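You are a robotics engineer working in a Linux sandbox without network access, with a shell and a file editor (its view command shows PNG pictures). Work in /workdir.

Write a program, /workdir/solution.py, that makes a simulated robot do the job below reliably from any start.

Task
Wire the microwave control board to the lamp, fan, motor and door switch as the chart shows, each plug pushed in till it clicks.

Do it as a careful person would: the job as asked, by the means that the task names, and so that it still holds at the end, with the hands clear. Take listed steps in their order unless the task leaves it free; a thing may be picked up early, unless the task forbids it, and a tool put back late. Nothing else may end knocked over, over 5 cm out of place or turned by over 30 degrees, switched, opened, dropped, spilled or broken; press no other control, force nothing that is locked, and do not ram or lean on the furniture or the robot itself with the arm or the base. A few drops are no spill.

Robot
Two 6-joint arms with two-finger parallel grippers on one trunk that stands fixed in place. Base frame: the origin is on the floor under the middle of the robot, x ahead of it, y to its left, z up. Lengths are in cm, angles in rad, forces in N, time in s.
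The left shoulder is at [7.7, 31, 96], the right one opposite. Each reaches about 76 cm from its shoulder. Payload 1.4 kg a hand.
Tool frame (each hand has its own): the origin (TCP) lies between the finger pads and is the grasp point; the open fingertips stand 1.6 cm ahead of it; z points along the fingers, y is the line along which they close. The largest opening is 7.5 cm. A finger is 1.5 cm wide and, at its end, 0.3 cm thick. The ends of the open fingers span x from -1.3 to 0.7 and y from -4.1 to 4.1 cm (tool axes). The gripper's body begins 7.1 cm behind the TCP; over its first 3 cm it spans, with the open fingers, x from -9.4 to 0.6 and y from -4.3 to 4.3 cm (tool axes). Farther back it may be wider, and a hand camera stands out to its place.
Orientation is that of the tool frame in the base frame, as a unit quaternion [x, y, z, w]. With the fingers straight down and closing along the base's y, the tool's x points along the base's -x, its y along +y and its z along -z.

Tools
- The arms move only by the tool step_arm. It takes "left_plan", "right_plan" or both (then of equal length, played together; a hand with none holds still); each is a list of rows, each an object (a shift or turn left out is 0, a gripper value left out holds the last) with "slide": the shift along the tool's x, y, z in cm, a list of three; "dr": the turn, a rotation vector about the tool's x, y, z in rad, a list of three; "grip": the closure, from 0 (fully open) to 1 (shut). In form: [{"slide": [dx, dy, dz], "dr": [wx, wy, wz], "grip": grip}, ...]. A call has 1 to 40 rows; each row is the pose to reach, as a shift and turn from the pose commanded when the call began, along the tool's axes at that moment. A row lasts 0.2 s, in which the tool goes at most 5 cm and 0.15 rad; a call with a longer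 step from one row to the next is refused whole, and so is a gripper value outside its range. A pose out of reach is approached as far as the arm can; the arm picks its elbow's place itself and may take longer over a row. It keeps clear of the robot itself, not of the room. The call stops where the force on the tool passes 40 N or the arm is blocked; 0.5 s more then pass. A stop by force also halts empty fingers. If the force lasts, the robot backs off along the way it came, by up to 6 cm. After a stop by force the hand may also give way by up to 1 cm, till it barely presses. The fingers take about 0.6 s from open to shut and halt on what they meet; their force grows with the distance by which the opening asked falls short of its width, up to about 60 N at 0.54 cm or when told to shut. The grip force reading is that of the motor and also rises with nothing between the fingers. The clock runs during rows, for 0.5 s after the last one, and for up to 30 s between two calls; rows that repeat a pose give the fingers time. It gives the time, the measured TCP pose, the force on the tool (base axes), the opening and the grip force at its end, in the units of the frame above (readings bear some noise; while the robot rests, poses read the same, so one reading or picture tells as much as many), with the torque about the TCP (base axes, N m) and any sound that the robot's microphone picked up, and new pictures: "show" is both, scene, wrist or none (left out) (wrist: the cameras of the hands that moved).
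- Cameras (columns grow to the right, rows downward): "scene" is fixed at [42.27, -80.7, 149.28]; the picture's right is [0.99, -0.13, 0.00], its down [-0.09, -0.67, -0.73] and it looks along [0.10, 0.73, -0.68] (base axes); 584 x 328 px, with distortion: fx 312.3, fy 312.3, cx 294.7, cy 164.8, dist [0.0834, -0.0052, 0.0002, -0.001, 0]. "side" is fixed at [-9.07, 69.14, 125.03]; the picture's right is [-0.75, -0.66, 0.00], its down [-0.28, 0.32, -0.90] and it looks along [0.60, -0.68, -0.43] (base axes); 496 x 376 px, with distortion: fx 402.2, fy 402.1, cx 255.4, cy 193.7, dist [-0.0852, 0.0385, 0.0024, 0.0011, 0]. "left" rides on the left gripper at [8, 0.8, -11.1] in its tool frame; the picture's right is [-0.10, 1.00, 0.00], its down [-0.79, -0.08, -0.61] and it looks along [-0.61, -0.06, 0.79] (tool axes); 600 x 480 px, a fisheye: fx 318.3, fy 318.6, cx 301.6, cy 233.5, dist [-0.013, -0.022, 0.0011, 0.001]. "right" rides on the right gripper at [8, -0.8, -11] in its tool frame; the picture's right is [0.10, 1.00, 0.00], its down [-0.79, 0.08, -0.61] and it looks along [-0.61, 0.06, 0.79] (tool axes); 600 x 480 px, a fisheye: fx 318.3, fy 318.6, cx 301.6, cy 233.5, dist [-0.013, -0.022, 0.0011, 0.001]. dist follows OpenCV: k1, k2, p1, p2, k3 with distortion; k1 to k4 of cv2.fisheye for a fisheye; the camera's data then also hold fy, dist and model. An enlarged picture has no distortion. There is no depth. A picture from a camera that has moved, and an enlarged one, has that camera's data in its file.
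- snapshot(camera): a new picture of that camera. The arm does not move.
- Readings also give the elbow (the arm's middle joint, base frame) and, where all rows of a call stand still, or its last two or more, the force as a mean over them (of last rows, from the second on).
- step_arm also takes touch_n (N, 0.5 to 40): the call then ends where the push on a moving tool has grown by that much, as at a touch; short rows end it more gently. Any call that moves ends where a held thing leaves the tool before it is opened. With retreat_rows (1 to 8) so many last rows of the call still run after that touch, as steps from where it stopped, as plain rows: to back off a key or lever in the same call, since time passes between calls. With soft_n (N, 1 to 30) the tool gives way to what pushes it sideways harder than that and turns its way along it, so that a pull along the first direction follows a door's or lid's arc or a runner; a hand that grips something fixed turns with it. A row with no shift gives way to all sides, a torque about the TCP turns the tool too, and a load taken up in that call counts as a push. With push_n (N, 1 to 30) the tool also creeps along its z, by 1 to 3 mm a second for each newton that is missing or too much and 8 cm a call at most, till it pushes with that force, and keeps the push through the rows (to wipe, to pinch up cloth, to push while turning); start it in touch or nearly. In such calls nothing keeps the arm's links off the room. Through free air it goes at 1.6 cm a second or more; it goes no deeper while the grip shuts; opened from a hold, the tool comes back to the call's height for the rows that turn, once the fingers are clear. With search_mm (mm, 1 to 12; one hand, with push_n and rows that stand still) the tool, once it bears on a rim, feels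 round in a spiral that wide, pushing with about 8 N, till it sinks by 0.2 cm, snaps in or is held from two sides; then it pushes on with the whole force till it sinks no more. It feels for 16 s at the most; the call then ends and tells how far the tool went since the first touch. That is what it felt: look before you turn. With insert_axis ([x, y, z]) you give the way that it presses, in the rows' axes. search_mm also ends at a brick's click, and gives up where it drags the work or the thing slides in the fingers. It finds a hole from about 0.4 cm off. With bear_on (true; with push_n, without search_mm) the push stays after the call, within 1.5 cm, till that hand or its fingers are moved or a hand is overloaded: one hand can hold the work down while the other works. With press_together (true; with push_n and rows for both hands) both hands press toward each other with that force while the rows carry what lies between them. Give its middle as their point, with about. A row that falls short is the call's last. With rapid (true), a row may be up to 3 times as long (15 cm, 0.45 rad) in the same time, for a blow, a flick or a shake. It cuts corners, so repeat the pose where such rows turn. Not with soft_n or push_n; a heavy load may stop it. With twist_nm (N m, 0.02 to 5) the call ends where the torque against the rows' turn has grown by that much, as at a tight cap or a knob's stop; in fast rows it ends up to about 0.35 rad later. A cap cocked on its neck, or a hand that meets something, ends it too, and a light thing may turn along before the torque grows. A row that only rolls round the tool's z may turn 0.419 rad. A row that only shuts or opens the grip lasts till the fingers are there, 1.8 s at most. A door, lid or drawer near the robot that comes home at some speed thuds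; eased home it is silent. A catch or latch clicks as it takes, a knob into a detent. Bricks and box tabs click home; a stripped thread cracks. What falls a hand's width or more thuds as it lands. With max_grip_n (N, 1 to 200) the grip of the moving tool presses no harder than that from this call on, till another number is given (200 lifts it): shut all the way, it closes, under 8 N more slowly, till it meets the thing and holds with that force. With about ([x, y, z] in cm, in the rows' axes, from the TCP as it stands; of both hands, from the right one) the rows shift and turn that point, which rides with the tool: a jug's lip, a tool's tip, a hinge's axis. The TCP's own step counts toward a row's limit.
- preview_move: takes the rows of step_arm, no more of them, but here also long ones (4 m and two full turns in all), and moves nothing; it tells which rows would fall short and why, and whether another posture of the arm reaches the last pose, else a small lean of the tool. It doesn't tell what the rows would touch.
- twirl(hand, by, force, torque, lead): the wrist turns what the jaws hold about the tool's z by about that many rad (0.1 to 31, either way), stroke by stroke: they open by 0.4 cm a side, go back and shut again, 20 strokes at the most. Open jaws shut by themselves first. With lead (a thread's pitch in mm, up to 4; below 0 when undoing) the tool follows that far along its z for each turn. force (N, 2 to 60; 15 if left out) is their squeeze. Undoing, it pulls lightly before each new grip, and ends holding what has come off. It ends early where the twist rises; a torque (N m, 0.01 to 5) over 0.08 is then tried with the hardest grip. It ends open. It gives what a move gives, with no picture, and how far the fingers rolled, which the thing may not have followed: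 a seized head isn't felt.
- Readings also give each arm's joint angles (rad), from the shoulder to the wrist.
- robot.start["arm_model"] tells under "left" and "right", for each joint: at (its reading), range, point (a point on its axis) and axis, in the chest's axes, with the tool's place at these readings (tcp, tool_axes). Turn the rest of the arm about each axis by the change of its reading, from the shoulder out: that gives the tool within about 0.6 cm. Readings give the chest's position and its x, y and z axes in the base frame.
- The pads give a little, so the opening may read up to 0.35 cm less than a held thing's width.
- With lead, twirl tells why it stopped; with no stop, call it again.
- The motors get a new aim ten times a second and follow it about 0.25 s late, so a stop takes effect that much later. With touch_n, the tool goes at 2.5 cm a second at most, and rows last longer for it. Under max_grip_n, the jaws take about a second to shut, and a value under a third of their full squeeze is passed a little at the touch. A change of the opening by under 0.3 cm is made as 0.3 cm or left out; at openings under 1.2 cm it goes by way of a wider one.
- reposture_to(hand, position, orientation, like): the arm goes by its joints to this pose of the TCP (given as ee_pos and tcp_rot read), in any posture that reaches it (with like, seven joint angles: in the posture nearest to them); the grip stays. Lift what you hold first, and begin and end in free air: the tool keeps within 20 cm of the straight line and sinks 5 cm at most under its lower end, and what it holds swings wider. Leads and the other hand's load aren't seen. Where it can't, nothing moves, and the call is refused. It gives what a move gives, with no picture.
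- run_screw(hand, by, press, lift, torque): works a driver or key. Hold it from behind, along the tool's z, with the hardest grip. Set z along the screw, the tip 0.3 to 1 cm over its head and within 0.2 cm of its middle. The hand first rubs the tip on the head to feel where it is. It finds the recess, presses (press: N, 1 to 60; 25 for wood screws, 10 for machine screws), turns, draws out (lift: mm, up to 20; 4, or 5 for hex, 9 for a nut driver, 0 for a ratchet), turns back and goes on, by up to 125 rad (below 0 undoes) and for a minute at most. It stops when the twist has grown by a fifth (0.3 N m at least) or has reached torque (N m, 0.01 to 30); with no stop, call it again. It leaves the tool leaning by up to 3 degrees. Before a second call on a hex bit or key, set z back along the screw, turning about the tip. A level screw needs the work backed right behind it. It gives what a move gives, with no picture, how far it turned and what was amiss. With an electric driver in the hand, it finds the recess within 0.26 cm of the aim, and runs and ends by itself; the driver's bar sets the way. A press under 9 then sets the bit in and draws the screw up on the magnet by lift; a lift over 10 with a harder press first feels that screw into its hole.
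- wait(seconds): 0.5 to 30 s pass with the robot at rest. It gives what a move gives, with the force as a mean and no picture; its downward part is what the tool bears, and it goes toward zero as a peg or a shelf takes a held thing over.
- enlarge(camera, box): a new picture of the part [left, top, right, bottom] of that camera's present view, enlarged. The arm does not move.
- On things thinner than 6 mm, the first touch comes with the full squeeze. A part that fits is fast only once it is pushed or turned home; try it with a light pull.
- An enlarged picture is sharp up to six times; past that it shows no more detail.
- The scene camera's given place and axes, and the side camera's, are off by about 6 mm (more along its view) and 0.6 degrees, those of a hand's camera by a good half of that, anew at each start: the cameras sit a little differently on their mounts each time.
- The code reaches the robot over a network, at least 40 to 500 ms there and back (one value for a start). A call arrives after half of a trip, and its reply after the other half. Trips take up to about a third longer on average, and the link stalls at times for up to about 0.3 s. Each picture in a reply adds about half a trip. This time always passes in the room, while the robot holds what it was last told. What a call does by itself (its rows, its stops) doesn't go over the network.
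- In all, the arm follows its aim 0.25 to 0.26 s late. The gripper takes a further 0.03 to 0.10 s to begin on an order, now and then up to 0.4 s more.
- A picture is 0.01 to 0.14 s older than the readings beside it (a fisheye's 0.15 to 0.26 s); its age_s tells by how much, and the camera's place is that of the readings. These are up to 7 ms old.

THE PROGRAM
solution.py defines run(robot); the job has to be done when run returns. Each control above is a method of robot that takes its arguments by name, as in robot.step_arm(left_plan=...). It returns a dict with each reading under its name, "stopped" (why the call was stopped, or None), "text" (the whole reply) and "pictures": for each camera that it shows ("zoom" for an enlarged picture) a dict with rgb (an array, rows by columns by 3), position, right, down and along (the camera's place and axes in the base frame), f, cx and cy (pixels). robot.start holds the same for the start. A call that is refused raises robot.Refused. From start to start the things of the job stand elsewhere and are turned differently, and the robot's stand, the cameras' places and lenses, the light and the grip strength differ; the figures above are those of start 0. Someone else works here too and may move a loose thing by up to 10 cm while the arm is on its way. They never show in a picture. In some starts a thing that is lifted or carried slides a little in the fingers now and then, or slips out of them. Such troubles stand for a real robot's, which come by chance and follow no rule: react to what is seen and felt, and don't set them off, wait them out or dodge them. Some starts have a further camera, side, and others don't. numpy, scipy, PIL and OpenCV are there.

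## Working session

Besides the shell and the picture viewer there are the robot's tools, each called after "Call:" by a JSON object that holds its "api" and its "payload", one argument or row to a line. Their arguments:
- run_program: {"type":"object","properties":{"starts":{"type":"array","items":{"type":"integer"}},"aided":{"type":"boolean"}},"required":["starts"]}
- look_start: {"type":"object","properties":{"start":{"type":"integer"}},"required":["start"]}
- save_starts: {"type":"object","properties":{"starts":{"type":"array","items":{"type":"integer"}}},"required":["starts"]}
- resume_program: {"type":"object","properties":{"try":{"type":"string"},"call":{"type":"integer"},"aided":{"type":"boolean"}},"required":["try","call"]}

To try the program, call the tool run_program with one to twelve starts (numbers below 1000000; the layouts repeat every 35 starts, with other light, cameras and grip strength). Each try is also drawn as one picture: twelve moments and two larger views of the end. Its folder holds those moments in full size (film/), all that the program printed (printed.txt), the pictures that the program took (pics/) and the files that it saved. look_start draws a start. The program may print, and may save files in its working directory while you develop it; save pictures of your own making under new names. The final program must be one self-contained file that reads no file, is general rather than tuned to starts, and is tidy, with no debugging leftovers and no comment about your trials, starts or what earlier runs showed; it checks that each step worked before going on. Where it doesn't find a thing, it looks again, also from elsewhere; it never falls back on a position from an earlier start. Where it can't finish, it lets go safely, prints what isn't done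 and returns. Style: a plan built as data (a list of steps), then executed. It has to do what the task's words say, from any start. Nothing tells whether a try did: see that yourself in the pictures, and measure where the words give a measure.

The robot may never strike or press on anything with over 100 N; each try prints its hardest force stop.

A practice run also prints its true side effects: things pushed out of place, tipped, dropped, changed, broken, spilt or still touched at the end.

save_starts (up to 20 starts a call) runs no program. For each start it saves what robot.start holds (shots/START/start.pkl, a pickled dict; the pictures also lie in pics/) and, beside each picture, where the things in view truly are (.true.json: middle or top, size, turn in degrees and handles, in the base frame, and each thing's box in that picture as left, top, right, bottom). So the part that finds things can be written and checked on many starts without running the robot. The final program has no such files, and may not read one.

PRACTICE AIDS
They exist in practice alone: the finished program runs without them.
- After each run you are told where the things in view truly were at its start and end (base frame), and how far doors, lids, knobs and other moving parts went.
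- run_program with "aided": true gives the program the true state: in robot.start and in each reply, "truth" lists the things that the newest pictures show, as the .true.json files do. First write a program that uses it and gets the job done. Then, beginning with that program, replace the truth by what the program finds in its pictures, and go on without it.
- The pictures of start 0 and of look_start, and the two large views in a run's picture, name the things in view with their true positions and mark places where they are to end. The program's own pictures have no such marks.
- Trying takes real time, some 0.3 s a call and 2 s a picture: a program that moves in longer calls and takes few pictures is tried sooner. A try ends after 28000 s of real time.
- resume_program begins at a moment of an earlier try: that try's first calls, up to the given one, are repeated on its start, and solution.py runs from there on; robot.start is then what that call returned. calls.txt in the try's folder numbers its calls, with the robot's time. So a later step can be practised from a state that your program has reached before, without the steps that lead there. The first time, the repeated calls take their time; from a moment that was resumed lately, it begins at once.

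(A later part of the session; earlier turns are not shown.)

```bash
cd /workdir && sed -n 1,300p src/c_job.py
```

```text
# ---------------------------------------------------------------- looking

LYING = TABLE + 0.655                              # height of the middle of a plug on the bench
HOME = 0.75                                        # how deep a plug's nose goes into its socket


def around(plug, margin=0.0):
    """The corners of a box round a plug."""
    return apply(plug, block((-2.9 - margin, 2.3 + margin), both(1.5 + margin), both(1)))


class Bench:
    """What the hand at work has seen of the rig and the harnesses."""

    def __init__(self, robot):
        self.hands = {side: Hand(robot, side) for side in ("left", "right")}
        self.hand = None                           # the hand at work
        self.rig = None
        self.colour = None                         # of the harness being worked on
        self.held = None                           # the pose of its plug in the tool frame
        self.filled = {}                           # the colour of the plug that stands in each socket
        self.spots = np.zeros((0, 3))              # where loose plugs of any colour lie
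        self.leads = {}                            # points along the lead of each colour

    def mouth(self, socket):
        """The pose of a plug whose nose just touches that socket."""
        return self.rig @ shift(FACE - TIP, SOCKETS[socket], HOLE)

    def hidden(self, X):
        """Which points in the camera's frame lie behind the gripper, the held plug or one in a socket."""
        plugs = [inv(self.hand.camera) @ self.mouth(socket) @ shift(HOME) for socket in self.filled]
        plugs += [] if self.held is None else [inv(self.hand.mount) @ self.held]
        return np.any([self.hand.hidden(X), *(PLUG_HULL.covers(T, X) for T in plugs)], axis=0)

    def in_the_open(self, places):
        """Which places are on the bench, with nothing known between them and the camera."""
        back = inv(self.hand.camera)
        X = apply(back, places)
        return ((places[:, 0] > 26) & (places[:, 0] < 82) & (np.abs(places[:, 1]) < 66)
                & ~self.hidden(X) & ~RIG.covers(back @ self.rig, X))

    def see_rig(self):
        """Take a picture and find the rig in it afresh. Tells whether it was seen."""
        hand, found = self.hand, (None, 0.0)
        view = hand.look()
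        if self.rig is not None:
            T = best_pose(RIG, view, [inv(hand.camera) @ self.rig], 0.08, self.hidden)[0]
            found = fit([(RIG, view)], T, (2, 2, 2, 0.1, 0.1, 0.1), self.hidden, reaches=(7, 5, 4, 3, 2))
        first = found[1] #D
        if found[1] < 0.6:
            found = max(found, find_rig(view, hand.camera, self.hidden), key=lambda item: item[1])
        if found[1] < 0.45 or (hand.camera @ found[0])[2, 2] < 0.98:
            log('  no rig', round(first, 2), round(found[1], 2)) #D
            return False
        self.rig = hand.learn(found[0], TABLE)
        log('  rig', flat(self.rig), round(first, 2), round(found[1], 2), np.degrees(hand.tilt[:2]), round(hand.rise, 2)) #D
        return True

    def spots_of(self, colour):
        spots = np.reshape(thick_spots(self.hand.view, self.hand.camera, colour, LYING), (-1, 3))
        return spots[self.in_the_open(spots)]

    def see_lead(self, view, colour):
        """The places on the bench of the pixels of that colour."""
        v, u = np.nonzero(view.mask(colour))
        places = on_plane(self.hand.camera, view.ray(np.c_[u, v][::1 + len(u) // 8000]), TABLE + 0.2)
        return places[self.in_the_open(places)]

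    def see_plugs(self):
        """The poses of the harness's plugs that lie on the bench in the newest picture."""
        hand, plugs = self.hand, []
        self.spots = np.concatenate([self.spots_of(colour) for colour in COLOURS])
        self.leads = {colour: self.see_lead(hand.view, colour)[::3] for colour in COLOURS}
        for spot in self.spots_of(self.colour)[:4]:
            view = hand.zoom(around(level(*spot)))
            T, merit = find_plug(view, hand.camera, self.colour, spot, hand.hidden)
            log('  spot', spot, round(merit, 2), show(hand.camera @ T) if merit else '') #D
            if merit > 0.5:
                plug = pose((hand.camera @ T)[:3, :3], on_plane(hand.camera, unit(T[:3, 3]), LYING))
                if all(apart(plug, other) > 1.2 for other in plugs):
                    plugs.append(plug)
            if len(plugs) == 2 - list(self.filled.values()).count(self.colour):
                break
        return plugs

    def see_plug(self, view, plug, sway, spread):
        """Fit a plug near that pose in an enlarged picture. Gives its pose in the camera and the fit's merit."""
        hand, model = self.hand, PLUGS[self.colour]
        T = best_pose(model, view, [inv(hand.camera) @ plug], sway, hand.hidden, 8)[0]
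        return fit([(model, view)], T, spread, hand.hidden)

    def see_held(self, view):
        """Find how the plug lies in the fingers: as before, unless the picture clearly shows otherwise."""
        hand = self.hand
        T, merit = fit([(PLUGS[self.colour], view)], inv(hand.mount) @ self.held, [0.02] * 3 + [0.001] * 3, hand.hidden,
                       reaches=(3, 2))
        moved = self.see_plug(view, hand.pose @ self.held, 0.04, (0.3, 0.3, 0.3, 0.02, 0.05, 0.02))
        self.merit = f'{merit:.2f}/{moved[1]:.2f}' #D
        if moved[1] > merit + 0.12:
            T, merit = moved
        if merit < 0.6: dbg(view, [(PLUGS[self.colour], T)], 'plug', hand.hidden) #D
        if merit < 0.35 or hand.width < 1.0:
            raise Trouble("the plug is not well between the fingers")
        self.held = hand.mount @ T

    def zoom_socket(self, socket, plug):
        return self.hand.zoom(np.r_[around(plug), apply(self.mouth(socket), [[3, -2, 1], [3, 2, 1]])])

    def refine_rig(self, view):
        """Fit the rig to the newest wide picture and to an enlarged one together."""
        hand = self.hand
        T, merit = fit([(RIG, hand.view), (RIG_CLOSE, view)], inv(hand.camera) @ self.rig, (2, 2, 2, 0.1, 0.1, 0.1),
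                       self.hidden, reaches=(3, 2, 2))
        self.rig = hand.learn(T, TABLE)
        self.rig_merit = merit #D

    def nose(self, socket):
        """The held plug's nose against the middle of that socket's front: depth, aside and up, then its turn."""
        return untwist(shift(-TIP) @ inv(self.mouth(socket)) @ self.hand.pose @ self.held @ shift(TIP))

    def see_nose(self, socket, known=None):
        """See the held plug and the socket in one enlarged picture. Their range comes from a wide picture as well,
        or from knowing that one coordinate of the nose is zero: x when it touches, z when it is in the hole."""
        hand = self.hand
        if known is None and not self.see_rig():
            raise Trouble("the rig is out of sight")
        view = self.zoom_socket(socket, hand.pose @ self.held)
        self.see_held(view)
        if known is None:
            self.refine_rig(view)
            free, merit = self.nose(socket), self.rig_merit #D
        else:
            T = best_pose(RIG_CLOSE, view, [inv(hand.camera) @ self.rig], 0.04, self.hidden, 6)[0]
            T, merit = fit([(RIG_CLOSE, view)], T, (0.3, 0.3, 0.3, 0.002, 0.002, 0.002), self.hidden)
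            if merit < 0.4:
                return self.see_nose(socket)
            self.rig = hand.learn(T, TABLE)
            free = self.nose(socket) #D
            ray = np.array([TIP, 0, 0]) - (inv(self.mouth(socket)) @ hand.camera)[:3, 3]
            self.rig = hand.learn(T @ shift(*ray * self.nose(socket)[known] / ray[known]), TABLE, 0)
        dbg(view, [(RIG_CLOSE, inv(hand.camera) @ self.rig), (PLUGS[self.colour], inv(hand.mount) @ self.held)], 'sock', self.hidden) #D
        log('  nose', known, show(twist(self.nose(socket))), round(free[0], 2), round(merit, 2), self.merit, 'held', show(hold(self.pitch) @ self.held)[[0, 2, 4]], truth(self, socket)) #D
        return self.nose(socket)

    def see_socket(self, socket):
        """How deep a plug of the harness stands in that socket: None if there is none, nan if it can't be told."""
        hand, plug = self.hand, self.mouth(socket) @ shift(HOME - 0.2)
        view = self.zoom_socket(socket, plug)
        body = np.stack(np.meshgrid(np.arange(-1.2, 0.5, 0.2), (-0.4, 0, 0.4), 0.6), axis=-1).reshape(-1, 3)
        painted = sample(view.mask(self.colour), view.project(apply(inv(hand.camera) @ plug, body))[None]).mean()
        if painted < 0.4:
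            log('  socket', socket, 'empty', round(painted, 2), truth(self, socket)) #D
            return None
        self.refine_rig(view)
        plug = self.mouth(socket) @ shift(HOME - 0.2)
        T, merit = self.see_plug(view, plug, 0.03, (0.3, 0.3, 0.3, 0.01, 0.01, 0.01))
        depth, aside, _ = apply(inv(self.mouth(socket)), on_plane(hand.camera, unit(T[:3, 3]), TABLE + HOLE))
        dbg(view, [(RIG_CLOSE, inv(hand.camera) @ self.rig), (PLUGS[self.colour], T)], 'seat', self.hidden) #D
        log('  socket', socket, round(depth, 2), round(aside, 2), 'painted', round(painted, 2), 'merit', round(merit, 2), round(self.rig_merit, 2), truth(self, socket)) #D
        return depth if merit > 0.35 and abs(aside) < 0.3 and depth < HOME + 0.35 else np.nan


# ---------------------------------------------------------------- handling

# Places for a hand on its own side, as (x, y, z, yaw, pitch).
PARK = (28, 45, 97, 0, 0)
RIG_LOOKOUTS = ((40, 12, 93, 0, 0.45), (42, 4, 98, 0, 0.35), (38, 20, 97, -0.3, 0.4), (36, 8, 90, 0, 0.5))
LOOKOUTS = ((44, 34, 97, 0, 0.35), (36, 24, 95, 0, 0), (50, 44, 95, 0.1, 0.5), (38, 4, 95, 0, 0.1),
            (52, 24, 95, -0.1, 0.3), (36, 48, 95, 0, 0))

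PITCHES = (0.44, 0.52, 0.6, 0.68)                  # forward tilts of the fingers, the best first
LOW, HIGH = TABLE + 2.8, TABLE + 6.3               # a plug is carried over loose plugs, or over those that are in
GAPE = 3.2                                         # the opening with which the fingers come down round a plug
FLAT = 1.3                                         # the opening reads more on a plug's width, less on its height
PULSES = (25, 28, 31, 31, 34, 34, 37, 40)          # N


def hold(pitch):
    """The tool's pose in the frame of a plug, with the fingertips on the ribs of its body."""
    return shift(-0.85, 0, -0.3) @ turn(y=-pitch) @ DOWN @ shift(-0.65, 0, -1.6)


def pinch(pitch):
    """The tool's pose in the frame of a stretch of lead, with the fingertips on the bench."""
    return shift(0.85, 0, 0.1) @ hold(pitch)


def other_side(side):
    return "right" if side == "left" else "left"


def hand_balls(sign):
    """The fingers, the gripper's body and the camera as balls (x, y, z, radius) in the tool frame."""
    finger = ((0.25, 0.15, 1.2, 0.4), (0, 0.3, 0, 0.6), (-1, 0.3, 0, 0.5), (-0.3, 0.7, -2.5, 1.1), (-3, 0.7, -2.5, 1),
              (-1, 1.2, -5, 1.7), (-5, 1.2, -5, 1.7), (-1, 1, -9, 2.4), (-7, 1, -9, 2.4))
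    return np.array([(x, side * (GAPE / 2 + y), z, r) for side in (-1, 1) for x, y, z, r in finger]
                    + [(0.25, 0, 1.2, 0.4), (8.8, 0.9 * sign, -12.1, 2.3), (5, 0, -12.1, 1), (0, 0, -15, 4.5), (0, 0, -22, 4.5)])


def gap(points, others):
    """The least distance between two sets of points."""
    return norm(np.reshape(points, (-1, 1, 3)) - np.reshape(others, (-1, 3)), axis=2).min(initial=99)


class Wiring(Bench):
    """The steps of the job."""

    def __init__(self, robot):
        super().__init__(robot)
        self.faults = (Trouble, robot.Refused)
        self.found = {}                            # on which side and how far from the sockets each harness lay
        self.tried, self.clicked = set(), set()    # the sockets that a plug was set on, and those where it clicked

    def use(self, hand):
        if self.hand not in (None, hand):
            self.park()
        self.hand = hand

    def go(self, x, y, z, yaw, pitch):
        """Take the open hand to a place on its own side, well above the bench."""
        hand = self.hand
        rise = [shift(z=86 - hand.pose[2, 3]) @ hand.pose] if hand.pose[2, 3] < 83 else []
        hand.move(*rise, facing(x, y * hand.sign, z, yaw * hand.sign, pitch), stride=4.0, width=OPEN)

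    def park(self):
        self.go(*PARK)

    def prepare(self, side):
        """Calibrate a hand's camera on its fingertips and its readings on the rig."""
        self.use(self.hands[side])
        for y in (14, 24, 6):
            self.go(34, y, 85, 0, 0)
            self.hand.look()
            if self.hand.calibrate():
                break
        self.seek_rig()

    def seek_rig(self):
        for lookout in RIG_LOOKOUTS:
            self.go(*lookout)
            if self.see_rig():
                return
        raise Trouble(f"the {self.hand.side} hand doesn't find the rig")

    def look_over(self, side):
        """Note where the harnesses lie on that side."""
        self.use(self.hands[side])
        if self.rig is None:
            self.seek_rig()
        self.go(*LOOKOUTS[0])
        self.see_rig()
        for colour in COLOURS:
            spots = apply(inv(self.rig), self.spots_of(colour)[:2])
            if len(spots) and (spots[0, 1] * self.hand.sign > 0 or colour not in self.found):
                x, y, _ = spots.mean(axis=0)
                self.found[colour] = ("left" if y > 0 else "right", abs(y) + 0.4 * x)

    # -------- choosing

    def reaches(self, hand, tool):
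        q = hand.solve(tool, margin=0.1)
        return q is not None and q[2] > 0.5

    def suits(self, hand, tool, own=None):
        """Whether the hand reaches this pose and there keeps off the rig and off all plugs but its own."""
        balls = hand_balls(hand.sign)
        centres, radii = apply(tool, balls[:, :3]), balls[:, 3]
        plugs = [spot for spot in self.spots if own is None or norm(spot - own[:3, 3]) > 1.4]
        plugs += [(self.mouth(socket) @ shift(x))[:3, 3] for socket in self.filled for x in (0, -2)]
        return ((RIG.distance(apply(inv(self.rig), centres)) - radii).min() > 0.4
                and all((norm(centres - plug, axis=1) - radii).min() > 0.9 for plug in plugs) and self.reaches(hand, tool))

    def servers(self, socket):
        """The hands and pitches with which a plug can be put into that socket, the best first."""
        hands = sorted(self.hands.values(), key=lambda hand: -hand.sign * self.mouth(socket)[1, 3])
        servers = [(hand, pitch) for pitch in PITCHES for hand in hands
                   if self.reaches(hand, self.mouth(socket) @ shift(1.5) @ hold(pitch))]
        if not servers:
            raise Trouble("the socket is out of reach")
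        return servers

    def other_leads(self):
        return np.concatenate([points for colour, points in self.leads.items() if colour != self.colour])

    def ways_on(self, plugs, socket):
        """The ways to go on, as (cost, step, plug, hand, pitch): plug it in, move it first, or draw it by its lead."""
        ways, servers = [], self.servers(socket)
        for plug in plugs:
            far = apart(plug, self.mouth(socket)) / 200
            ways.append((2.4 + far, "drag", plug, None, None))
            for hand in self.hands.values():
                for pitch in PITCHES:
                    if self.suits(hand, upright(plug) @ hold(pitch), plug):
                        cost = pitch + far - hand.sign * plug[1, 3] / 1000
                        ways.append((cost + 1, "move", plug, hand, pitch))
                        if abs(plug[2, 2]) > 0.7 and (hand, pitch) in servers:
                            ways.append((cost, "insert", plug, hand, pitch))
        return ways
```

```bash
cd /workdir && sed -n 301,580p src/c_job.py; cat lg.sh ins.sh pv.py ed.py
```

```text
    def pinch_for(self, stretches, plug):
        """A hand, a pose on the lead near the plug and a pitch with which the lead can be pinched."""
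        others, sockets = self.other_leads(), [self.mouth(socket)[:3, 3] for socket in self.filled]
        options = [(abs(apart(stretch, plug) - 6) + 8 * abs(yaw) + 10 * pitch - 3 * min(gap(stretch[:3, 3], others), 2.5)
                    - min(gap(stretch[:3, 3], sockets), 14), stretch @ turn(z=yaw), pitch)
                   for stretch in stretches for yaw in (0, -0.3, 0.3, -0.6, 0.6) for pitch in (0.3, *PITCHES)]
        for _, place, pitch in sorted(options, key=lambda option: option[0]):
            hand = self.hands["left" if place[1, 3] > 0 else "right"]
            if self.suits(hand, place @ pinch(pitch)) and self.reaches(hand, shift(1) @ place @ pinch(pitch)):
                return hand, place, pitch
        raise Trouble("the lead is out of reach")

    def free_place(self, plug, socket, tail, grasps):
        """A clear place on the bench for the plug, with room for that much lead behind it, from which it can be put
        into the socket; and the first of the grasps with which the hand at work gets there. Where the other end is
        in, the place stretches the lead, so that it has no loop to twist the plug."""
        others, servers = self.other_leads(), self.servers(socket)
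        anchors = [self.mouth(k) for k, colour in self.filled.items() if colour == self.colour]
        options = []
        for x in np.arange(35 + tail, 62, 2.0):
            for y in np.arange(-50, 51, 2.0):
                place = level(x, y, LYING, heading(self.rig))
                line = apply(place, [[along, 0, 0] for along in np.linspace(2, -tail, 6)])
                if RIG.distance(apply(inv(self.rig), line)).min() > 4 and all(apart(place, a) < 24 for a in anchors):
                    cost = apart(place, plug) + apart(place, self.mouth(socket)) - 4 * min(gap(line[:3], others), 4)
                    options.append((cost + sum(3 * abs(apart(place, a) - 21) for a in anchors), place))
        places = [place for _, place in sorted(options, key=lambda option: option[0])]
        for grasp in grasps:
            for place in places:
                if (self.suits(self.hand, place @ grasp, plug)
                        and any(self.suits(hand, place @ shift(2) @ hold(pitch), plug) for hand, pitch in servers[:3])):
                    return place, grasp
        raise Trouble("there is no free place for the plug")

    # -------- moving plugs

    def survey(self, side):
        """Look for the harness's loose plugs from one place after another."""
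        for name, lookout in [(name, lookout) for name in (side, other_side(side)) for lookout in LOOKOUTS]:
            self.use(self.hands[name])
            self.go(*lookout)
            self.see_rig()
            plugs = self.see_plugs()
            if plugs:
                return plugs
        raise Trouble("no loose plug is in sight")

    def pick(self, plug, pitch):
        """Come down on a plug by sight and close the fingers on it."""
        hand = self.hand
        self.pitch = pitch #D
        hand.move(shift(z=9) @ upright(plug) @ hold(pitch), width=GAPE)
        for up, sway in ((4, 0.1), (1.2, 0.05), (0, 0.04), (0, 0.04), (0, 0.04)):
            hand.settle(shift(z=up) @ upright(plug) @ hold(pitch), 0.3 if up else 0.12)
            view = hand.zoom(around(plug, 10 * sway - 0.2))
            T, merit = self.see_plug(view, plug, sway, (1, 1, 1, 0.03, 0.03, 0.1))
            if merit < 0.7: dbg(view, [(PLUGS[self.colour], T)], 'plug', hand.hidden) #D
            if merit < 0.45:
                raise Trouble("the plug isn't where it was")
            hand.learn(T, plug[2, 3], 0)
            plug = hand.camera @ T
            miss = hold(pitch) @ inv(hand.pose) @ upright(plug)
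            log('  down', up, flat(plug), show(inv(upright(plug)) @ plug)[3:5], 'miss', show(miss), round(merit, 2), hand.nudges) #D
            if not up and (np.abs(miss[:3, 3]) < (0.25, 0.4, 0.17)).all():
                break
        hand.grip(0)
        slope = np.arcsin(plug[2, 0]) if abs(plug[2, 0]) > 0.12 else 0
        self.held = inv(hold(pitch)) @ shift(miss[0, 3], 0, miss[2, 3]) @ turn(y=rotvec(miss[:3, :3])[1] - slope)
        log('  gripped', hand.width) #D
        if not 1.0 < hand.width < 1.75:
            raise Trouble("the fingers didn't close on the plug")

    def way_round(self, start, end):
        """Poses on the bench that lead from the start closely round the rig's corners to the end."""
        ends = apply(inv(self.rig), [start[:3, 3], end[:3, 3]])[:, :2]
        out = 26.5 * np.sign(max(ends[:, 1], key=abs))
        front, back = (FACE - 4, out), (9, out)

        def cost(corners):
            points = np.array([ends[0], *corners, ends[1]])
            x, y = np.linspace(points[:-1], points[1:], 30).T
            inside = np.min([x - front[0], back[0] - x, abs(out) - np.abs(y)], axis=0).clip(0)
            return norm(np.diff(points, axis=0), axis=1) @ (1 + 20 * inside.mean(axis=1))

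        corners = [self.rig @ shift(*corner) for corner in min([(), (front,), (back,), (back, front)], key=cost)]
        return [level(*T[:2, 3], LYING, heading(T)) for T in (start, *corners, end)]

    def carry(self, goal):
        """Take the held plug round the rig to over a pose. It goes low, which keeps the harness flat, unless there
        are plugs to pass. With its other end in, it goes high, so that the lead sweeps nothing along."""
        hand = self.hand
        start, *way = self.way_round(hand.pose @ self.held, goal)
        ends = sorted(apply(inv(self.rig), [start[:3, 3], goal[:3, 3]])[:, 1])
        second = self.colour in self.filled.values()
        height = HIGH if second or any(ends[0] - 5 < SOCKETS[k] < ends[1] + 5 for k in self.filled) else LOW
        rising = blend(start, way[0], 0.3 if second or len(way) == 1 else 0.6)
        stops = [(start, LOW), *((T, height + 4 * second) for T in (rising, *way)), (goal, max(height, goal[2, 3] + 0.8))]
        hand.move(*(shift(z=z - T[2, 3]) @ T @ inv(self.held) for T, z in stops))

    def let_go(self):
        hand = self.hand
        hand.play([hand.q] * 2)
        hand.grip(2.6)
        self.held = None
        hand.move(hand.pose @ shift(z=-2), shift(z=4) @ hand.pose @ shift(z=-2), stride=1.5)

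    def lay(self, plug, socket, pitch, rolls):
        """Put the held plug down at a better place. One that lay on its side is tipped over as well."""
        hand = self.hand
        grasps = [shift(z=0.1 + 0.55 * abs(roll)) @ turn(x=roll) @ hold(pitch) for roll in (rolls if hand.width < FLAT else [0])]
        place, grasp = self.free_place(plug, socket, 3, grasps)
        log('  lay', flat(place), show(grasp @ inv(hold(pitch)))) #D
        self.carry(place)
        hand.move(shift(z=2.5) @ place @ grasp)
        hand.settle(place @ grasp, 0.25)
        self.let_go()

    def drag(self, plug, socket):
        """Pinch the lead near a plug that can't be picked up, and draw the plug to a better place."""
        view = self.hand.zoom(around(plug @ shift(-6), 7))
        stretches = [T for T in thin_stretches(self.see_lead(view, self.colour)) if apart(T, plug) < 19]
        hand, place, pitch = self.pinch_for(stretches, plug)
        self.use(hand)
        tail = min(apart(place, plug), 14)
        goal, _ = self.free_place(plug, socket, tail, [shift(-tail) @ pinch(pitch)])
        log('  drag', hand.side, flat(place), pitch, 'to', flat(goal), round(tail, 1)) #D
        hand.move(shift(z=9) @ place @ pinch(pitch), width=2.4)
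        for up in (3.5, 1.2):
            hand.settle(shift(z=up) @ place @ pinch(pitch), 0.25)
            stretches = thin_stretches(self.see_lead(hand.zoom(around(place, 1)), self.colour))
            nearest = min(stretches, key=lambda stretch: apart(stretch, place), default=None)
            if nearest is None or apart(nearest, place) > 2:
                raise Trouble("the lead isn't where it was")
            place = level(*(nearest @ shift((inv(nearest) @ place)[0, 3]))[:3, 3], heading(place))
            log('  lead', up, flat(place)) #D
        hand.move(shift(z=-0.7) @ place @ pinch(pitch), stride=0.7)
        hand.grip(0)
        log('  pinched', hand.width, show(inv(place @ pinch(pitch)) @ hand.pose), hand.force) #D
        if hand.width > 0.6:
            raise Trouble("the fingers caught more than the lead")
        way = [shift(z=1.05) @ T for T in (*self.way_round(place, goal @ shift(6 - tail)), goal @ shift(-tail))]
        hand.move(*(stretch @ pinch(pitch) for stretch in way), stride=1.5)
        log('  dragged', hand.width, show(inv(way[-1] @ pinch(pitch)) @ hand.pose), hand.force); hand.look() #D
        self.let_go()

    # -------- plugging in

    def press_home(self, socket):
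        """Push the plug in by short, ever firmer pulses, keeping it square, till it clicks. Bearing down keeps the
        rig from sliding. Tells whether the nose stands in the hole."""
        hand, clicks, lean = self.hand, self.hand.clicks, np.zeros(3)
        for forward in PULSES:
            depth, aside, up, *slant = self.nose(socket)
            lean = np.clip(lean - 0.5 * np.array(slant), -0.06, 0.06)
            square = self.mouth(socket) @ shift(TIP + depth) @ turn(*lean) @ shift(-TIP)
            force = forward * self.rig[:3, :3] @ (1, -aside, -0.35 - abs(SOCKETS[socket]) / 70 - up)
            hand.push(hand.nearest(square @ inv(self.held), hand.q), [0.6 * force, force, force, 0.6 * force, 6 * self.rig[:3, 0]])
            log('  pulse', forward, np.degrees(lean).round(1), hand.reply['stopped'] or '', heard(hand.reply), show(twist(self.nose(socket)))) #D
            if hand.clicks > clicks:
                self.clicked.add(socket)
                return True
            depth, aside = self.see_nose(socket, 2)[:2]
            if not -0.2 < depth < HOME + 0.35 or abs(aside) > 0.25:
                return False
        return True

    def insert(self, socket, pitch):
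        """Bring the held plug to the socket, set it on till it is seen to stand in the hole, and push it home."""
        hand, offset = self.hand, np.zeros(2)
        hand.move(shift(z=2) @ hand.pose)
        self.see_held(hand.zoom(around(hand.pose @ self.held)))
        log('  held', show(hold(pitch) @ self.held), hand.width, self.merit) #D
        self.carry(self.mouth(socket) @ shift(-4.5))
        for short in (1.3, 0.5):
            self.see_nose(socket)
            slid = untwist(hold(pitch) @ self.held)
            if slid[0] < -0.45 or norm(slid[:3]) > 0.8 or abs(slid[4]) > 0.25:
                raise Trouble("the plug has slid in the fingers")
            hand.settle(self.mouth(socket) @ shift(-short) @ inv(self.held), 0.2 * short, self.rig[:3, 0])
        self.see_nose(socket)
        self.tried.add(socket)
        for _ in range(8):
            axis = self.rig[:3, 0]
            hand.settle(self.mouth(socket) @ shift(-0.2, *offset) @ inv(self.held), 0.07, axis)
            log(' peck', offset, hand.nudges, self.nose(socket)[:3]) #D
            hand.push(hand.q, [force * axis for force in (1, 1, 2, 2, 4, 4)])
            miss = self.see_nose(socket, 0)[1:3] - (0, 0.04)
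            if norm(miss) < 0.27 and self.press_home(socket):
                return self.let_go()
            hand.push(hand.q, [2 * axis, 0 * axis])
            hand.move(self.mouth(socket) @ shift(-0.6, *offset) @ inv(self.held), stride=0.4)
            offset = np.clip(offset - 0.5 * miss, -0.3, 0.3)
        raise Trouble("the plug doesn't find the hole")

    def push_again(self, socket, depth):
        """Take a fresh hold of a plug that stands half in, and push it home."""
        hand, pitch = self.servers(socket)[0]
        if hand is not self.hand:
            self.use(hand)
            depth = self.inspect(socket) or depth
        self.pick(self.mouth(socket) @ shift(depth), pitch)
        try:
            self.see_nose(socket)
            self.press_home(socket)
        finally:
            self.let_go()

    def inspect(self, socket):
        """Look how deep a plug of the harness stands in the socket, if need be from several sides."""
        x, y, _ = self.mouth(socket)[:3, 3]
        if self.hand.sign * y < -12:
            self.use(self.hands[other_side(self.hand.side)])
        self.filled[socket], depth = self.colour, np.nan
        for back, aside, z in ((6, 0, 86), (3, 4, 88), (8, -4, 85), (0, 0, 90)):
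            self.go(x - back, y * self.hand.sign + aside, z, 0, 0.3)
            if self.see_rig():
                depth = self.see_socket(socket)
                if depth is None:
                    del self.filled[socket]
                    self.clicked.discard(socket)
                if depth is None or not np.isnan(depth):
                    return depth
        if socket not in self.clicked:
            raise Trouble("the socket can't be seen well")
        return HOME

    def fetch(self, socket, side, failed):
        """Find the harness's loose plugs and take the best way on, shunning those that failed on them before."""
        def cost(way):
            alike = [old for old in failed if old[1] == way[1] and apart(old[2], way[2]) < 1.5]
            return way[0] + sum(0.45 + 0.2 * (old[3:] == way[3:]) for old in alike)

        way = min(self.ways_on(self.survey(side), socket), key=cost)
        _, step, plug, hand, pitch = way
        log(' take', step, hand and hand.side, flat(plug), show(inv(upright(plug)) @ plug)[3:5], pitch) #D
        failed.append(way)
        if step == "drag":
            return self.drag(plug, socket)
        self.use(hand)
        self.pick(plug, pitch)
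        if step == "insert" and hand.width > FLAT:
            return self.insert(socket, pitch)
        self.lay(plug, socket, pitch, np.roll([0.96, -0.96], len(failed)))

    def recover(self):
        """Put down what the hand still holds, and raise it."""
        hand = self.hand
        try:
            if self.held is not None and hand.width > 0.9:
                plug = hand.pose @ self.held
                if plug[2, 3] > LYING + 1:
                    plug = plug @ shift(-3)
                    hand.move(plug @ inv(self.held), level(*plug[:2, 3], LYING + 0.2, heading(plug)) @ inv(self.held), stride=1.5)
        except self.faults as fault:
            print("while putting the plug down:", fault)
        try:
            if hand.pose[2, 3] < 84 or hand.width < 2:
                self.let_go()
        except self.faults as fault:
            print("while letting go:", fault)
        self.held = None

    def connect(self, colour, socket, side):
        """See to it that a plug of that colour is home in that socket."""
        self.colour, failed = colour, []
        for _ in range(14):
            try:
                depth = self.inspect(socket) if socket in self.tried else None
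                if depth is None:
                    self.tried.discard(socket)
                    self.fetch(socket, side, failed)
                elif depth < HOME - (0.3 if socket in self.clicked else 0.1):
                    self.push_again(socket, depth)
                else:
                    return
            except self.faults as fault:
                print(f"{colour} plug: {fault}")
                self.recover()
        raise Trouble(f"the {colour} plug is not home in socket {socket + 1} from the left")
#!/bin/bash
# lg.sh RUN : short log (one line per connect with events)
for d in /workdir/runs/$1*; do echo "## $(basename $d): pecks $(grep -c ' peck' $d/log.txt) pulses $(grep -c ' pulse' $d/log.txt) snaps $(grep ' pulse.*snap' $d/log.txt | awk '{printf $3" "}')"
grep '====\|!!\|\*\*\| take \| drag\|pinched\|END\|no rig\|Error\|  lay\|empty' $d/log.txt | sed -E "s/'colour': //;s/'socket': //;s/, 'side'.*//;s/connect \{//;s/ +/ /g;s/\[ /[/g;s/ \]/]/g;s/\. / /g;s/\.\]/]/g;s/'//g; s/(take [a-zN]+ [a-zA-Z]+) \[([-0-9]+)[.0-9]* ([-0-9]+)[.0-9]* ([-0-9]+)[.0-9]*\] \[([-0-9]+)[.0-9]* ([-0-9]+)[.0-9]*\]/\1(\2,\3,\4;\5,\6)/;s/take //;s/ plug:/:/;s/END.*\} /END /" | cut -c1-110 | awk '/====/{if(l!~/====[^|]*$/ && l!~/====[^|]*\| *[0-9]+ insert[^|]*$/)print l; l=$0; next}{l=l" |"$0}END{print l}' | sed 's/==== //'; done
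#!/bin/bash
# ins.sh DIR FROM TO : compact insertion log
awk -v a=$2 -v b=$3 '$1>=a && $1<=b' /workdir/runs/$1/log.txt | grep -v ' lag \|   rig ' | sed -E 's/ +/ /g; s/\[ /[/g; s/ \]/]/g; s/rig \[[^]]*\] //; s/\. / /g; s/\.\]/]/g' | cut -c1-170
# pv.py RUNDIR COLS W call... : montage of the program's pictures nearest (at or before) these calls; fN = film frame N; dN = debug jpg
exec(open('off.py').read())
from mont import mont
r='/workdir/runs/'+sys.argv[1]; keys=sorted(shots(r)); ims=[]
for a in sys.argv[4:]:
    if a[0]=='f': im=cv2.imread(sorted(glob.glob(r+'/film/*.png'))[int(a[1:])])
    elif a[0]=='d': im=cv2.imread(sorted(glob.glob(f'{r}/d{int(a[1:]):03d}_*.jpg'))[-1])
    else:
        a=max(k for k in keys if k<=int(a)); im=pic(r,a).rgb[:,:,::-1].copy()
    cv2.putText(im,str(a),(5,22),0,0.8,(0,255,255),2); ims.append(im)
mont(ims,'m.png',int(sys.argv[2]),int(sys.argv[3]))
class Ed:
    def __init__(s,p): s.p=p; s.s=open(p).read()
    def rep(s,a,b):
        assert s.s.count(a)==1,(s.s.count(a),a)
        s.s=s.s.replace(a,b)
    def func(s,name,new,indent='    '):
        import re
        m=re.search(r'^'+indent+r'def '+name+r'\(.*?(?=^'+indent+r'(def |# ---|@)|^\S|\Z)',s.s,re.S|re.M)
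        assert m,name
        tail=m.group(0)[len(m.group(0).rstrip('\n')):]
        s.s=s.s[:m.start()]+(new.strip('\n')+tail if new else '')+s.s[m.end():]
    def save(s): open(s.p,'w').write(s.s)
```

```bash
cd /workdir && ./lg.sh 023; ls runs | tail -15; cat off.py; ls runs/023_start7 | head -30
```

```text
## 023_start0: pecks 8 pulses 11 snaps 25 25 28 25 28 25 28 25 

 368 yellow, 0 | 373 END 484 cpu 24 13:53:15
## 023_start11: pecks 5 pulses 7 snaps 28 25 28 25 25 

 235 yellow, 3 | 238 insert left(57,35,1;-0,-0) 0.44 | 252 no rig 0.35 0.42 | 252 !! yellow: the rig is out of sight | 259 insert left(41,6,-57;3,-0) 0.44 | 262 !! yellow: the plug isnt where it was | 268 insert left(41,6,-57;3,-1) 0.52 | 271 !! yellow: the plug isnt where it was | 277 move left(41,6,-57;2,-0) 0.44 | 280 !! yellow: the plug isnt where it was | 286 insert left(41,6,-57;3,-1) 0.6 | 289 !! yellow: the plug isnt where it was | 295 move left(41,6,-57;4,2) 0.52 | 298 !! yellow: the plug isnt where it was | 298 END 376 cpu 24 13:47:34
## 023_start13: pecks 2 pulses 4 snaps 28 28 
 | 5 no rig 0.0 0.3
 67 green, 5 | 70 insert right(62,-20,-17;0,1) 0.44 | 87 ** step_arm None heard: pop, thud
 115 red, 6 | 119 insert right(66,-33,-39;0,1) 0.44 | 122 ** step_arm stopped in row 1 (right hand): the force on the tool passed its limit at 40 N (the readings a | 129 ** step_arm stopped in row 1 (right hand): the force on the tool passed its limit at 40 N (the readings a | 156 !! red: the fingers didnt close on the plug | 163 insert right(69,-29,-38;0,1) 0.68 | 185 !! red: the plug isnt where it was | 192 insert right(67,-33,-38;0,1) 0.52 | 229 !! red: the fingers didnt close on the plug | 236 insert right(69,-29,-38;0,1) 0.68 | 273 !! red: the fingers didnt close on the plug | 280 insert right(67,-33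,-38;0,1) 0.6 | 317 !! red: the fingers didnt close on the plug | 324 move right(67,-33,-38;0,1) 0.52 | 361 !! red: the fingers didnt close on the plug | 361 END 438 cpu 23 13:45:43
## 023_start16: pecks 9 pulses 3 snaps 25 25 25 

 152 blue, 4 | 155 insert left(47,24,45;0,-1) 0.68 | 244 !! blue: the left arm cant reach there | 252 socket 4 empty 0.0 TRUE [4.98 1.11 -0.36] | 279 !! blue: no loose plug is in sight | 305 !! blue: no loose plug is in sight | 332 !! blue: no loose plug is in sight | 358 !! blue: no loose plug is in sight | 385 !! blue: no loose plug is in sight | 385 END 558 cpu 33 13:52:55
## 023_start19: pecks 8 pulses 10 snaps 25 25 25 25 25 28 28 25 

 252 blue, 1 | 256 drag None(73,31,6;0,0) None | 257 drag left [67.48 30.37 5.1] 0.6 to [60.91 28 -12.1] 5.9 | 267 pinched 0.1 [-0.44 -0.29 -0.17 0.3 -0.8 -0.1] [-6.06 0.31 3.68] | 268 dragged 0.07 [0.53 -0.01 0.27 0.4 1 -0.1] [4.45 -0.25 -1.99] | 276 insert left(59,28,-10;0,0) 0.44
 398 green, 7 | 403 END 530 cpu 28 13:53:30
## 023_start25: pecks 6 pulses 8 snaps 25 28 34 

 96 red, 6 | 100 drag None(51,-24,-90;-11,-10) None | 101 drag right [47.54 -14.08 -38.9] 0.3 to [52.05 -26 7.2] 11.1 | 109 pinched 0.0 [-0.59 -0.68 -0.4 1.7 -1.3 -0.5] [-2.07 -2.16 10.19] | 110 ** step_arm None heard: pop | 110 dragged 0.0 [-0.03 0.01 0.23 -0.1 0.4 -0.2] [3.42 0.86 -1.81] | 118 insert right(51,-29,-26;-0,0) 0.44
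 177 red, 2 | 202 !! red: no loose plug is in sight | 228 !! red: no loose plug is in sight | 254 !! red: no loose plug is in sight | 280 !! red: no loose plug is in sight | 306 !! red: no loose plug is in sight | 332 !! red: no loose plug is in sight | 332 END 526 cpu 68 13:51:31
## 023_start28: pecks 11 pulses 17 snaps 31 25 28 31 25 28 28 28 

 164 red, 2 | 167 move right(44,-31,-76;2,-0) 0.44 | 175 lay [38 -14 5.8] [0 0 0.1 0 0 0] | 189 insert left(38,-14,-30;0,-4) 0.44
 323 blue, 1 | 327 insert left(62,52,40;-0,0) 0.6 | 335 !! blue: the plug isnt where it was | 347 insert left(66,48,39;-0,1) 0.68 | 379 !! blue: the plug isnt where it was | 386 insert left(62,52,40;0,0) 0.68
 499 green, 7 | 503 END 583 cpu 28 13:56:07
## 023_start3: pecks 8 pulses 5 snaps 25 31 

 15 red, 6 | 20 insert right(44,-23,1;-0,0) 0.44 | 33 ** step_arm stopped in row 1 (right hand): the force on the tool passed its limit at 40 N (the readings ar | 33 !! red: the fingers didnt close on the plug | 40 insert right(44,-28,1;-0,0) 0.44
 99 red, 2 | 102 insert right(44,-9,15;0,0) 0.6 | 134 ** step_arm None heard: pop | 135 no rig 0.19 0.19 | 135 !! red: the rig is out of sight | 144 insert left(34,4,21;-0,-0) 0.52
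 222 green, 7 | 223 ** step_arm None heard: pop | 226 insert right(48,-18,-19;0,-0) 0.44 | 313 no rig 0.29 0.29 | 313 !! green: the rig is out of sight | 314 ** step_arm stopped in row 11 (right hand): the force on the tool passed its limit at 43 N (the readings  | 314 !! while putting the plug down: the right arm was stopped: stopped in row 11 (right hand): the force on t | 320 socket 7 empty 0.0 TRUE [6.87 -10.94 -2.86] | 322 no rig 0.36 0.4 | 323 insert right(39,-21,-8;-1,-1) 0.44 | 331 !! green: the plug isnt where it was | 336 no rig 0.34 0.38 | 337 insert right(39,-21,-8;-2,-1) 0.52 | 345 !! green: the plug isnt where it was | 345 END 429 cpu 28 13:55:15
## 023_start5: pecks 9 pulses 13 snaps 31 28 28 25 25 25 25 28 

 180 red, 2 | 183 move right(66,-28,-39;0,0) 0.6 | 216 lay [48 14 -0.3] [0 0 0.1 0 -0 0] | 226 move left(50,12,31;88,0) 0.44 | 239 lay [48 16 -0.1] [0 0 0.63 55 0 0] | 256 move left(48,16,30;88,0) 0.44 | 270 lay [46 16 -0.3] [0 -0 0.63 -55 0 -0] | 282 move left(46,16,19;71,-1) 0.52 | 296 lay [46 16 -0.3] [0 0 0.63 55 0 0] | 313 move left(46,16,30;80,1) 0.44 | 322 lay [48 16 -0.4] [0 -0 0.63 -55 0 -0] | 334 move left(48,16,14;82,1) 0.52 | 346 lay [46 16 -0.5] [0 0 0.63 55 0 0] | 363 drag None(45,16,26;82,0) None | 365 drag left [41.9 12.34 -82.8] 0.3 to [46.88 16 -0.3] 5.9 | 372 pinched 0.14 [0.03 -0.09 -0.39 -0 0.1 -0.4] [-1.63 2.05 10.35] | 373 dragged 0.13 [0.02 -0.09 0.15 0.6 0.3 0.1] [3.85 -1.2 -2.11] | 383 move left(40,20,86;90,-0) 0.44 | 392 lay [46 16 -0.3] [0 0 0.63 55 0 0] | 409 move left(46,17,14;83,-0) 0.6 | 426 lay [48 16 -0.4] [0 0 0.63 -55 0 0] | 438 drag None(49,16,3;75,-3) None | 440 drag left [44.34 12.68 64.4] 0.3 to [47.1 16 -0.4] 6.1 | 447 pinched 0.2 [-0.15 0.01 -0.58 0.1 0.2 0.3] [-4.9 2.96 7.73] | 448 dragged 0.18 [0 0.02 0.12 0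 0 0.1] [3.59 -1.05 -1.33] | 458 insert left(45,17,42;-0,0) 0.44
 574 blue, 1 | 577 drag None(76,42,9;-0,0) None | 578 drag left [66.56 40.47 10.4] 0.68 to [60.9 36 1.2] 9.9 | 588 pinched 0.0 [0.29 -0 0.3 0.1 -0.2 -0] [-1.54 -0.96 2.53] | 589 dragged 0.0 [0.35 0 0.09 -0.1 0.5 0] [3.92 -0.04 -1.69] | 596 drag None(76,41,6;-0,0) None | 597 drag left [66.53 40.49 10.9] 0.68 to [60.95 36 0.9] 9.9 | 606 pinched 0.07 [0.23 0.01 0.41 0.1 -0.5 -0.1] [-2.68 -1.03 2.15] | 607 dragged 0.0 [0.34 -0.02 0.15 -0.3 0.6 0.1] [3.88 -0.2 -1.78] | 615 insert left(60,36,9;-0,1) 0.44
 717 red, 6 | 719 no rig 0.14 0.19 | 725 !! red: the left arm cant reach there
 728 green, 7 | 728 !! green: the left arm cant reach there | 728 !! green: the left arm cant reach there | 728 !! green: the left arm cant reach there | 728 !! green: the left arm cant reach there | 728 !! green: the left arm cant reach there | 728 END 1133 cpu 69 14:09:49
## 023_start7: pecks 5 pulses 7 snaps 28 25 28 25 

 212 yellow, 0 | 216 drag None(68,24,17;-0,0) None | 217 drag left [63.68 22.78 -19.7] 0.52 to [57.57 32 2.6] 4.6 | 230 pinched 0.14 [-0.42 0.56 -0.34 -0.6 -0.8 -0.4] [-3.21 0.74 4.7] | 231 dragged 0.14 [-0.87 -1.63 0.49 3.2 -2.2 -0.2] [5.59 -2.44 -2.88] | 238 drag None(58,30,7;2,0) None | 239 drag left [55.11 29.22 -89] 0.6 to [56.91 32 2.9] 3.9 | 246 pinched 0.0 [0.2 0.45 0.06 -0.7 0.1 -0] [2.95 2.51 6.38] | 247 dragged 0.0 [-0.47 -2.69 0.65 5.4 -1.6 0.1] [7.28 -4.81 -5.27] | 254 drag None(53,32,95;-1,-1) None | 255 !! yellow: the lead is out of reach | 258 drag None(53,32,95;-1,-1) None | 259 drag left [53.54 29.68 -75] 0.6 to [51.98 32 2.7] 3.0 | 264 !! yellow: the lead isnt where it was | 270 drag None(53,32,95;-1,-1) None | 271 drag left [53.73 29.26 -65.4] 0.68 to [52.41 32 2.6] 3.4 | 280 !! yellow: the lead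 isnt where it was | 286 drag None(53,32,95;-1,-1) None | 287 drag left [53.65 29.5 -73.3] 0.6 to [52.18 32 2.7] 3.2 | 294 pinched 0.0 [0.08 0.38 0.06 -1 -0.2 0.1] [0.09 1.66 5.99] | 295 dragged 0.0 [-1.46 -2.71 0.45 5.4 -3.3 0.3] [8.21 -3.84 -5.72] | 302 drag None(47,30,154;-0,-1) None | 303 !! yellow: the lead is out of reach | 307 drag None(69,19,17;0,0) None | 308 !! yellow: the lead is out of reach | 312 drag None(47,30,154;-0,-1) None | 313 !! yellow: the lead is out of reach | 313 END 419 cpu 26 13:49:41
021_start14
021_start28
021_start5
022_start11
022_start34
023_start0
023_start11
023_start13
023_start16
023_start19
023_start25
023_start28
023_start3
023_start5
023_start7
# offline helpers
import pickle, json, glob, re, sys, os
src=''.join(open(f).read() for f in sorted(glob.glob('/workdir/src/[a-d]_*.py')))
exec('\n'.join(l for l in src.split('\n') if not l.endswith('#D')))
np.set_printoptions(suppress=True,precision=2,linewidth=200,legacy='1.25')
def show(T): return np.r_[T[:3,3],np.degrees(rotvec(T[:3,:3])).round(1)]
def flat(T): return np.r_[T[:2, 3], np.degrees(heading(T)).round(1)]
def rundir(r): return glob.glob(f'/workdir/runs/{r:03d}_*')[0] if isinstance(r,int) else r
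def pic(r,n,grey=None):
    files=sorted([f for f in glob.glob(f'{rundir(r)}/pics/*.png') if not os.path.basename(f).startswith('000')],key=lambda f:int(os.path.basename(f).split('_')[0]))
    keys=sorted(shots(r)); f=files[keys.index(n)+len(files)-len(keys)]
    d=json.load(open(f[:-4]+'.json')); d['rgb']=cv2.imread(f)[:,:,::-1].copy()
    return View(d,grey)
import functools
@functools.cache
def shots(r): return pickle.load(open(rundir(r)+'/shots.pkl','rb'))
def bench(r,n,S=None):
    s=(S or shots(r))[n]; j=Wiring.__new__(Wiring); h=Hand.__new__(Hand)
    h.side=s['side']; h.sign=1 if s['side']=='left' else -1; h.mount=s['mount']; h.width=s['width']; h.tilt=np.zeros(3); h.rise=0.; h.points=np.array([[7.7,31*h.sign,96]]); h.reading=s['camera']@inv(s['mount'])
    j.hand=h; j.rig=s['rig']; j.held=s['held']; j.filled=s.get('filled',s.get('seated')); j.colour=s['colour']
    v=pic(r,n); 
    if v.lens is None: v=pic(r,n,s['grey'])
    h.view=v
    return j,v
def draw(view,items,hidden=None):
    im=view.rgb[:,:,::-1].copy()
    for k,(model,T) in enumerate(items):
        for u in view.project(apply(T,model.outline(T,hidden if k==0 else None,view)[0])):
            cv2.circle(im,tuple(np.round(u).astype(int)),1,(255,0,255) if k==0 else (255,255,0),-1)
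    return im
calls.txt
d041_sock.jpg
d045_sock.jpg
d053_sock.jpg
d061_sock.jpg
d063_sock.jpg
d070_seat.jpg
d086_sock.jpg
d089_sock.jpg
d094_sock.jpg
d099_sock.jpg
d106_seat.jpg
d141_sock.jpg
d145_sock.jpg
d151_sock.jpg
d157_sock.jpg
d159_sock.jpg
d166_seat.jpg
d182_sock.jpg
d185_sock.jpg
d190_sock.jpg
d193_sock.jpg
d195_sock.jpg
d205_sock.jpg
d212_seat.jpg
film
film.png
log.txt
pics
printed.txt
```

```bash
cd /workdir && cat mont.py; ls shots/7 shots/7/pics; cat shots/7/pics/000_scene.true.json | head -c 2500; cat runs/023_start7/printed.txt | tail -30
```

```text
import sys, cv2, numpy as np
def mont(files,out,cols=3,w=600,h=None,label=True):
    ims=[]
    for f in files:
        im=cv2.imread(f) if isinstance(f,str) else f
        s=w/im.shape[1]; im=cv2.resize(im,(w,int(im.shape[0]*s)),interpolation=cv2.INTER_AREA if s<1 else cv2.INTER_CUBIC)
        if isinstance(f,str) and label: cv2.putText(im,f.split('/')[-1],(5,15),0,0.5,(0,255,255),1)
        ims.append(im)
    H=max(i.shape[0] for i in ims)
    ims=[np.pad(i,((0,H-i.shape[0]),(0,0),(0,0))) for i in ims]
    while len(ims)%cols: ims.append(np.zeros_like(ims[0]))
    cv2.imwrite(out,np.vstack([np.hstack(ims[i:i+cols]) for i in range(0,len(ims),cols)]))
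if __name__=='__main__':
    mont(sys.argv[3:],'m.png',int(sys.argv[1]),int(sys.argv[2]))
shots/7:
pics
start.pkl

shots/7/pics:
000_left.json
000_left.png
000_left.true.json
000_right.json
000_right.png
000_right.true.json
000_scene.json
000_scene.png
000_scene.true.json
000_side.json
000_side.png
000_side.true.json
{"time_s": 0.0, "things": [{"name": "yellow harness lead", "centre": [58.2, 18.9, 74.2], "corners": [[52.5, 15.1, 74.2], [66.9, 19.3, 74.6], [65.4, 23.8, 74.6], [51.4, 18.6, 74.2]], "top_z": 74.6, "box": [262, 140, 296, 154]}, {"name": "yellow harness plug", "centre": [67.4, 24.5, 74.6], "size": [1.5, 1.3, 3.2], "yaw": -72.0, "tilt": 90, "foot_top_z": [74.0, 75.3], "box": [285, 136, 297, 142]}, {"name": "yellow harness plug", "centre": [68.9, 19.9, 74.6], "size": [1.5, 1.3, 3.2], "yaw": -72.0, "tilt": 90, "foot_top_z": [74.0, 75.3], "box": [295, 140, 308, 147]}, {"name": "blue harness lead", "centre": [58.8, 40.8, 74.2], "corners": [[53.4, 36.6, 74.2], [67.5, 41.7, 74.6], [65.7, 46.1, 74.6], [52.1, 40.0, 74.2]], "top_z": 74.6, "box": [230, 118, 277, 133]}, {"name": "blue harness plug", "centre": [67.7, 46.9, 74.6], "size": [1.5, 1.3, 3.2], "yaw": -68.0, "tilt": 90, "foot_top_z": [74.0, 75.3], "box": [268, 115, 278, 121]}, {"name": "blue harness plug", "centre": [69.5, 42.5, 74.6], "size": [1.5, 1.3, 3.2], "yaw": -68.0, "tilt": 90, "foot_top_z": [74.0, 75.3], "box": [276, 118, 287, 124]}, {"name": "red harness lead", "centre": [60.5, -40.1, 74.2], "corners": [[53.9, -41.8, 74.2], [68.8, -42.7, 74.6], [68.9, -37.9, 74.6], [53.9, -38.2, 74.2]], "top_z": 74.6, "box": [325, 255, 430, 294]}, {"name": "red harness plug", "centre": [71.0, -37.9, 74.6], "size": [1.5, 1.3, 3.2], "yaw": -91.0, "tilt": 90, "foot_top_z": [74.0, 75.3], "box": [411, 248, 434, 262]}, {"name":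 "red harness plug", "centre": [70.9, -42.7, 74.6], "size": [1.5, 1.3, 3.2], "yaw": -91.0, "tilt": 90, "foot_top_z": [74.0, 75.3], "box": [428, 265, 453, 280]}, {"name": "green harness lead", "centre": [45.7, -32.3, 74.2], "corners": [[40.0, -36.0, 74.2], [54.4, -32.2, 74.6], [53.1, -27.6, 74.6], [38.9, -32.5, 74.2]], "top_z": 74.6, "box": [224, 239, 318, 287]}, {"name": "green harness plug", "centre": [55.1, -27.0, 74.6], "size": [1.5, 1.3, 3.2], "yaw": -73.0, "tilt": 90, "foot_top_z": [74.0, 75.3], "box": [300, 230, 320, 243]}, {"name": "green harness plug", "centre": [56.5, -31.6, 74.6], "size": [1.5, 1.3, 3.2], "yaw": -73.0, "tilt": 90, "foot_top_z": [74.0, 75.3], "box": [316, 242, 337, 257]}, {"name": "test rig", "centre": [51.6, 3.4, 77.7], "size": [47.0, 11.5, 7.2], "yaw": -85.0, "tilt": 0, "foot_top_z": [74.0, 81.4], "box": [210, 121, 320, 226]}]}aborted
in 4 calls 313 troubles 6
```

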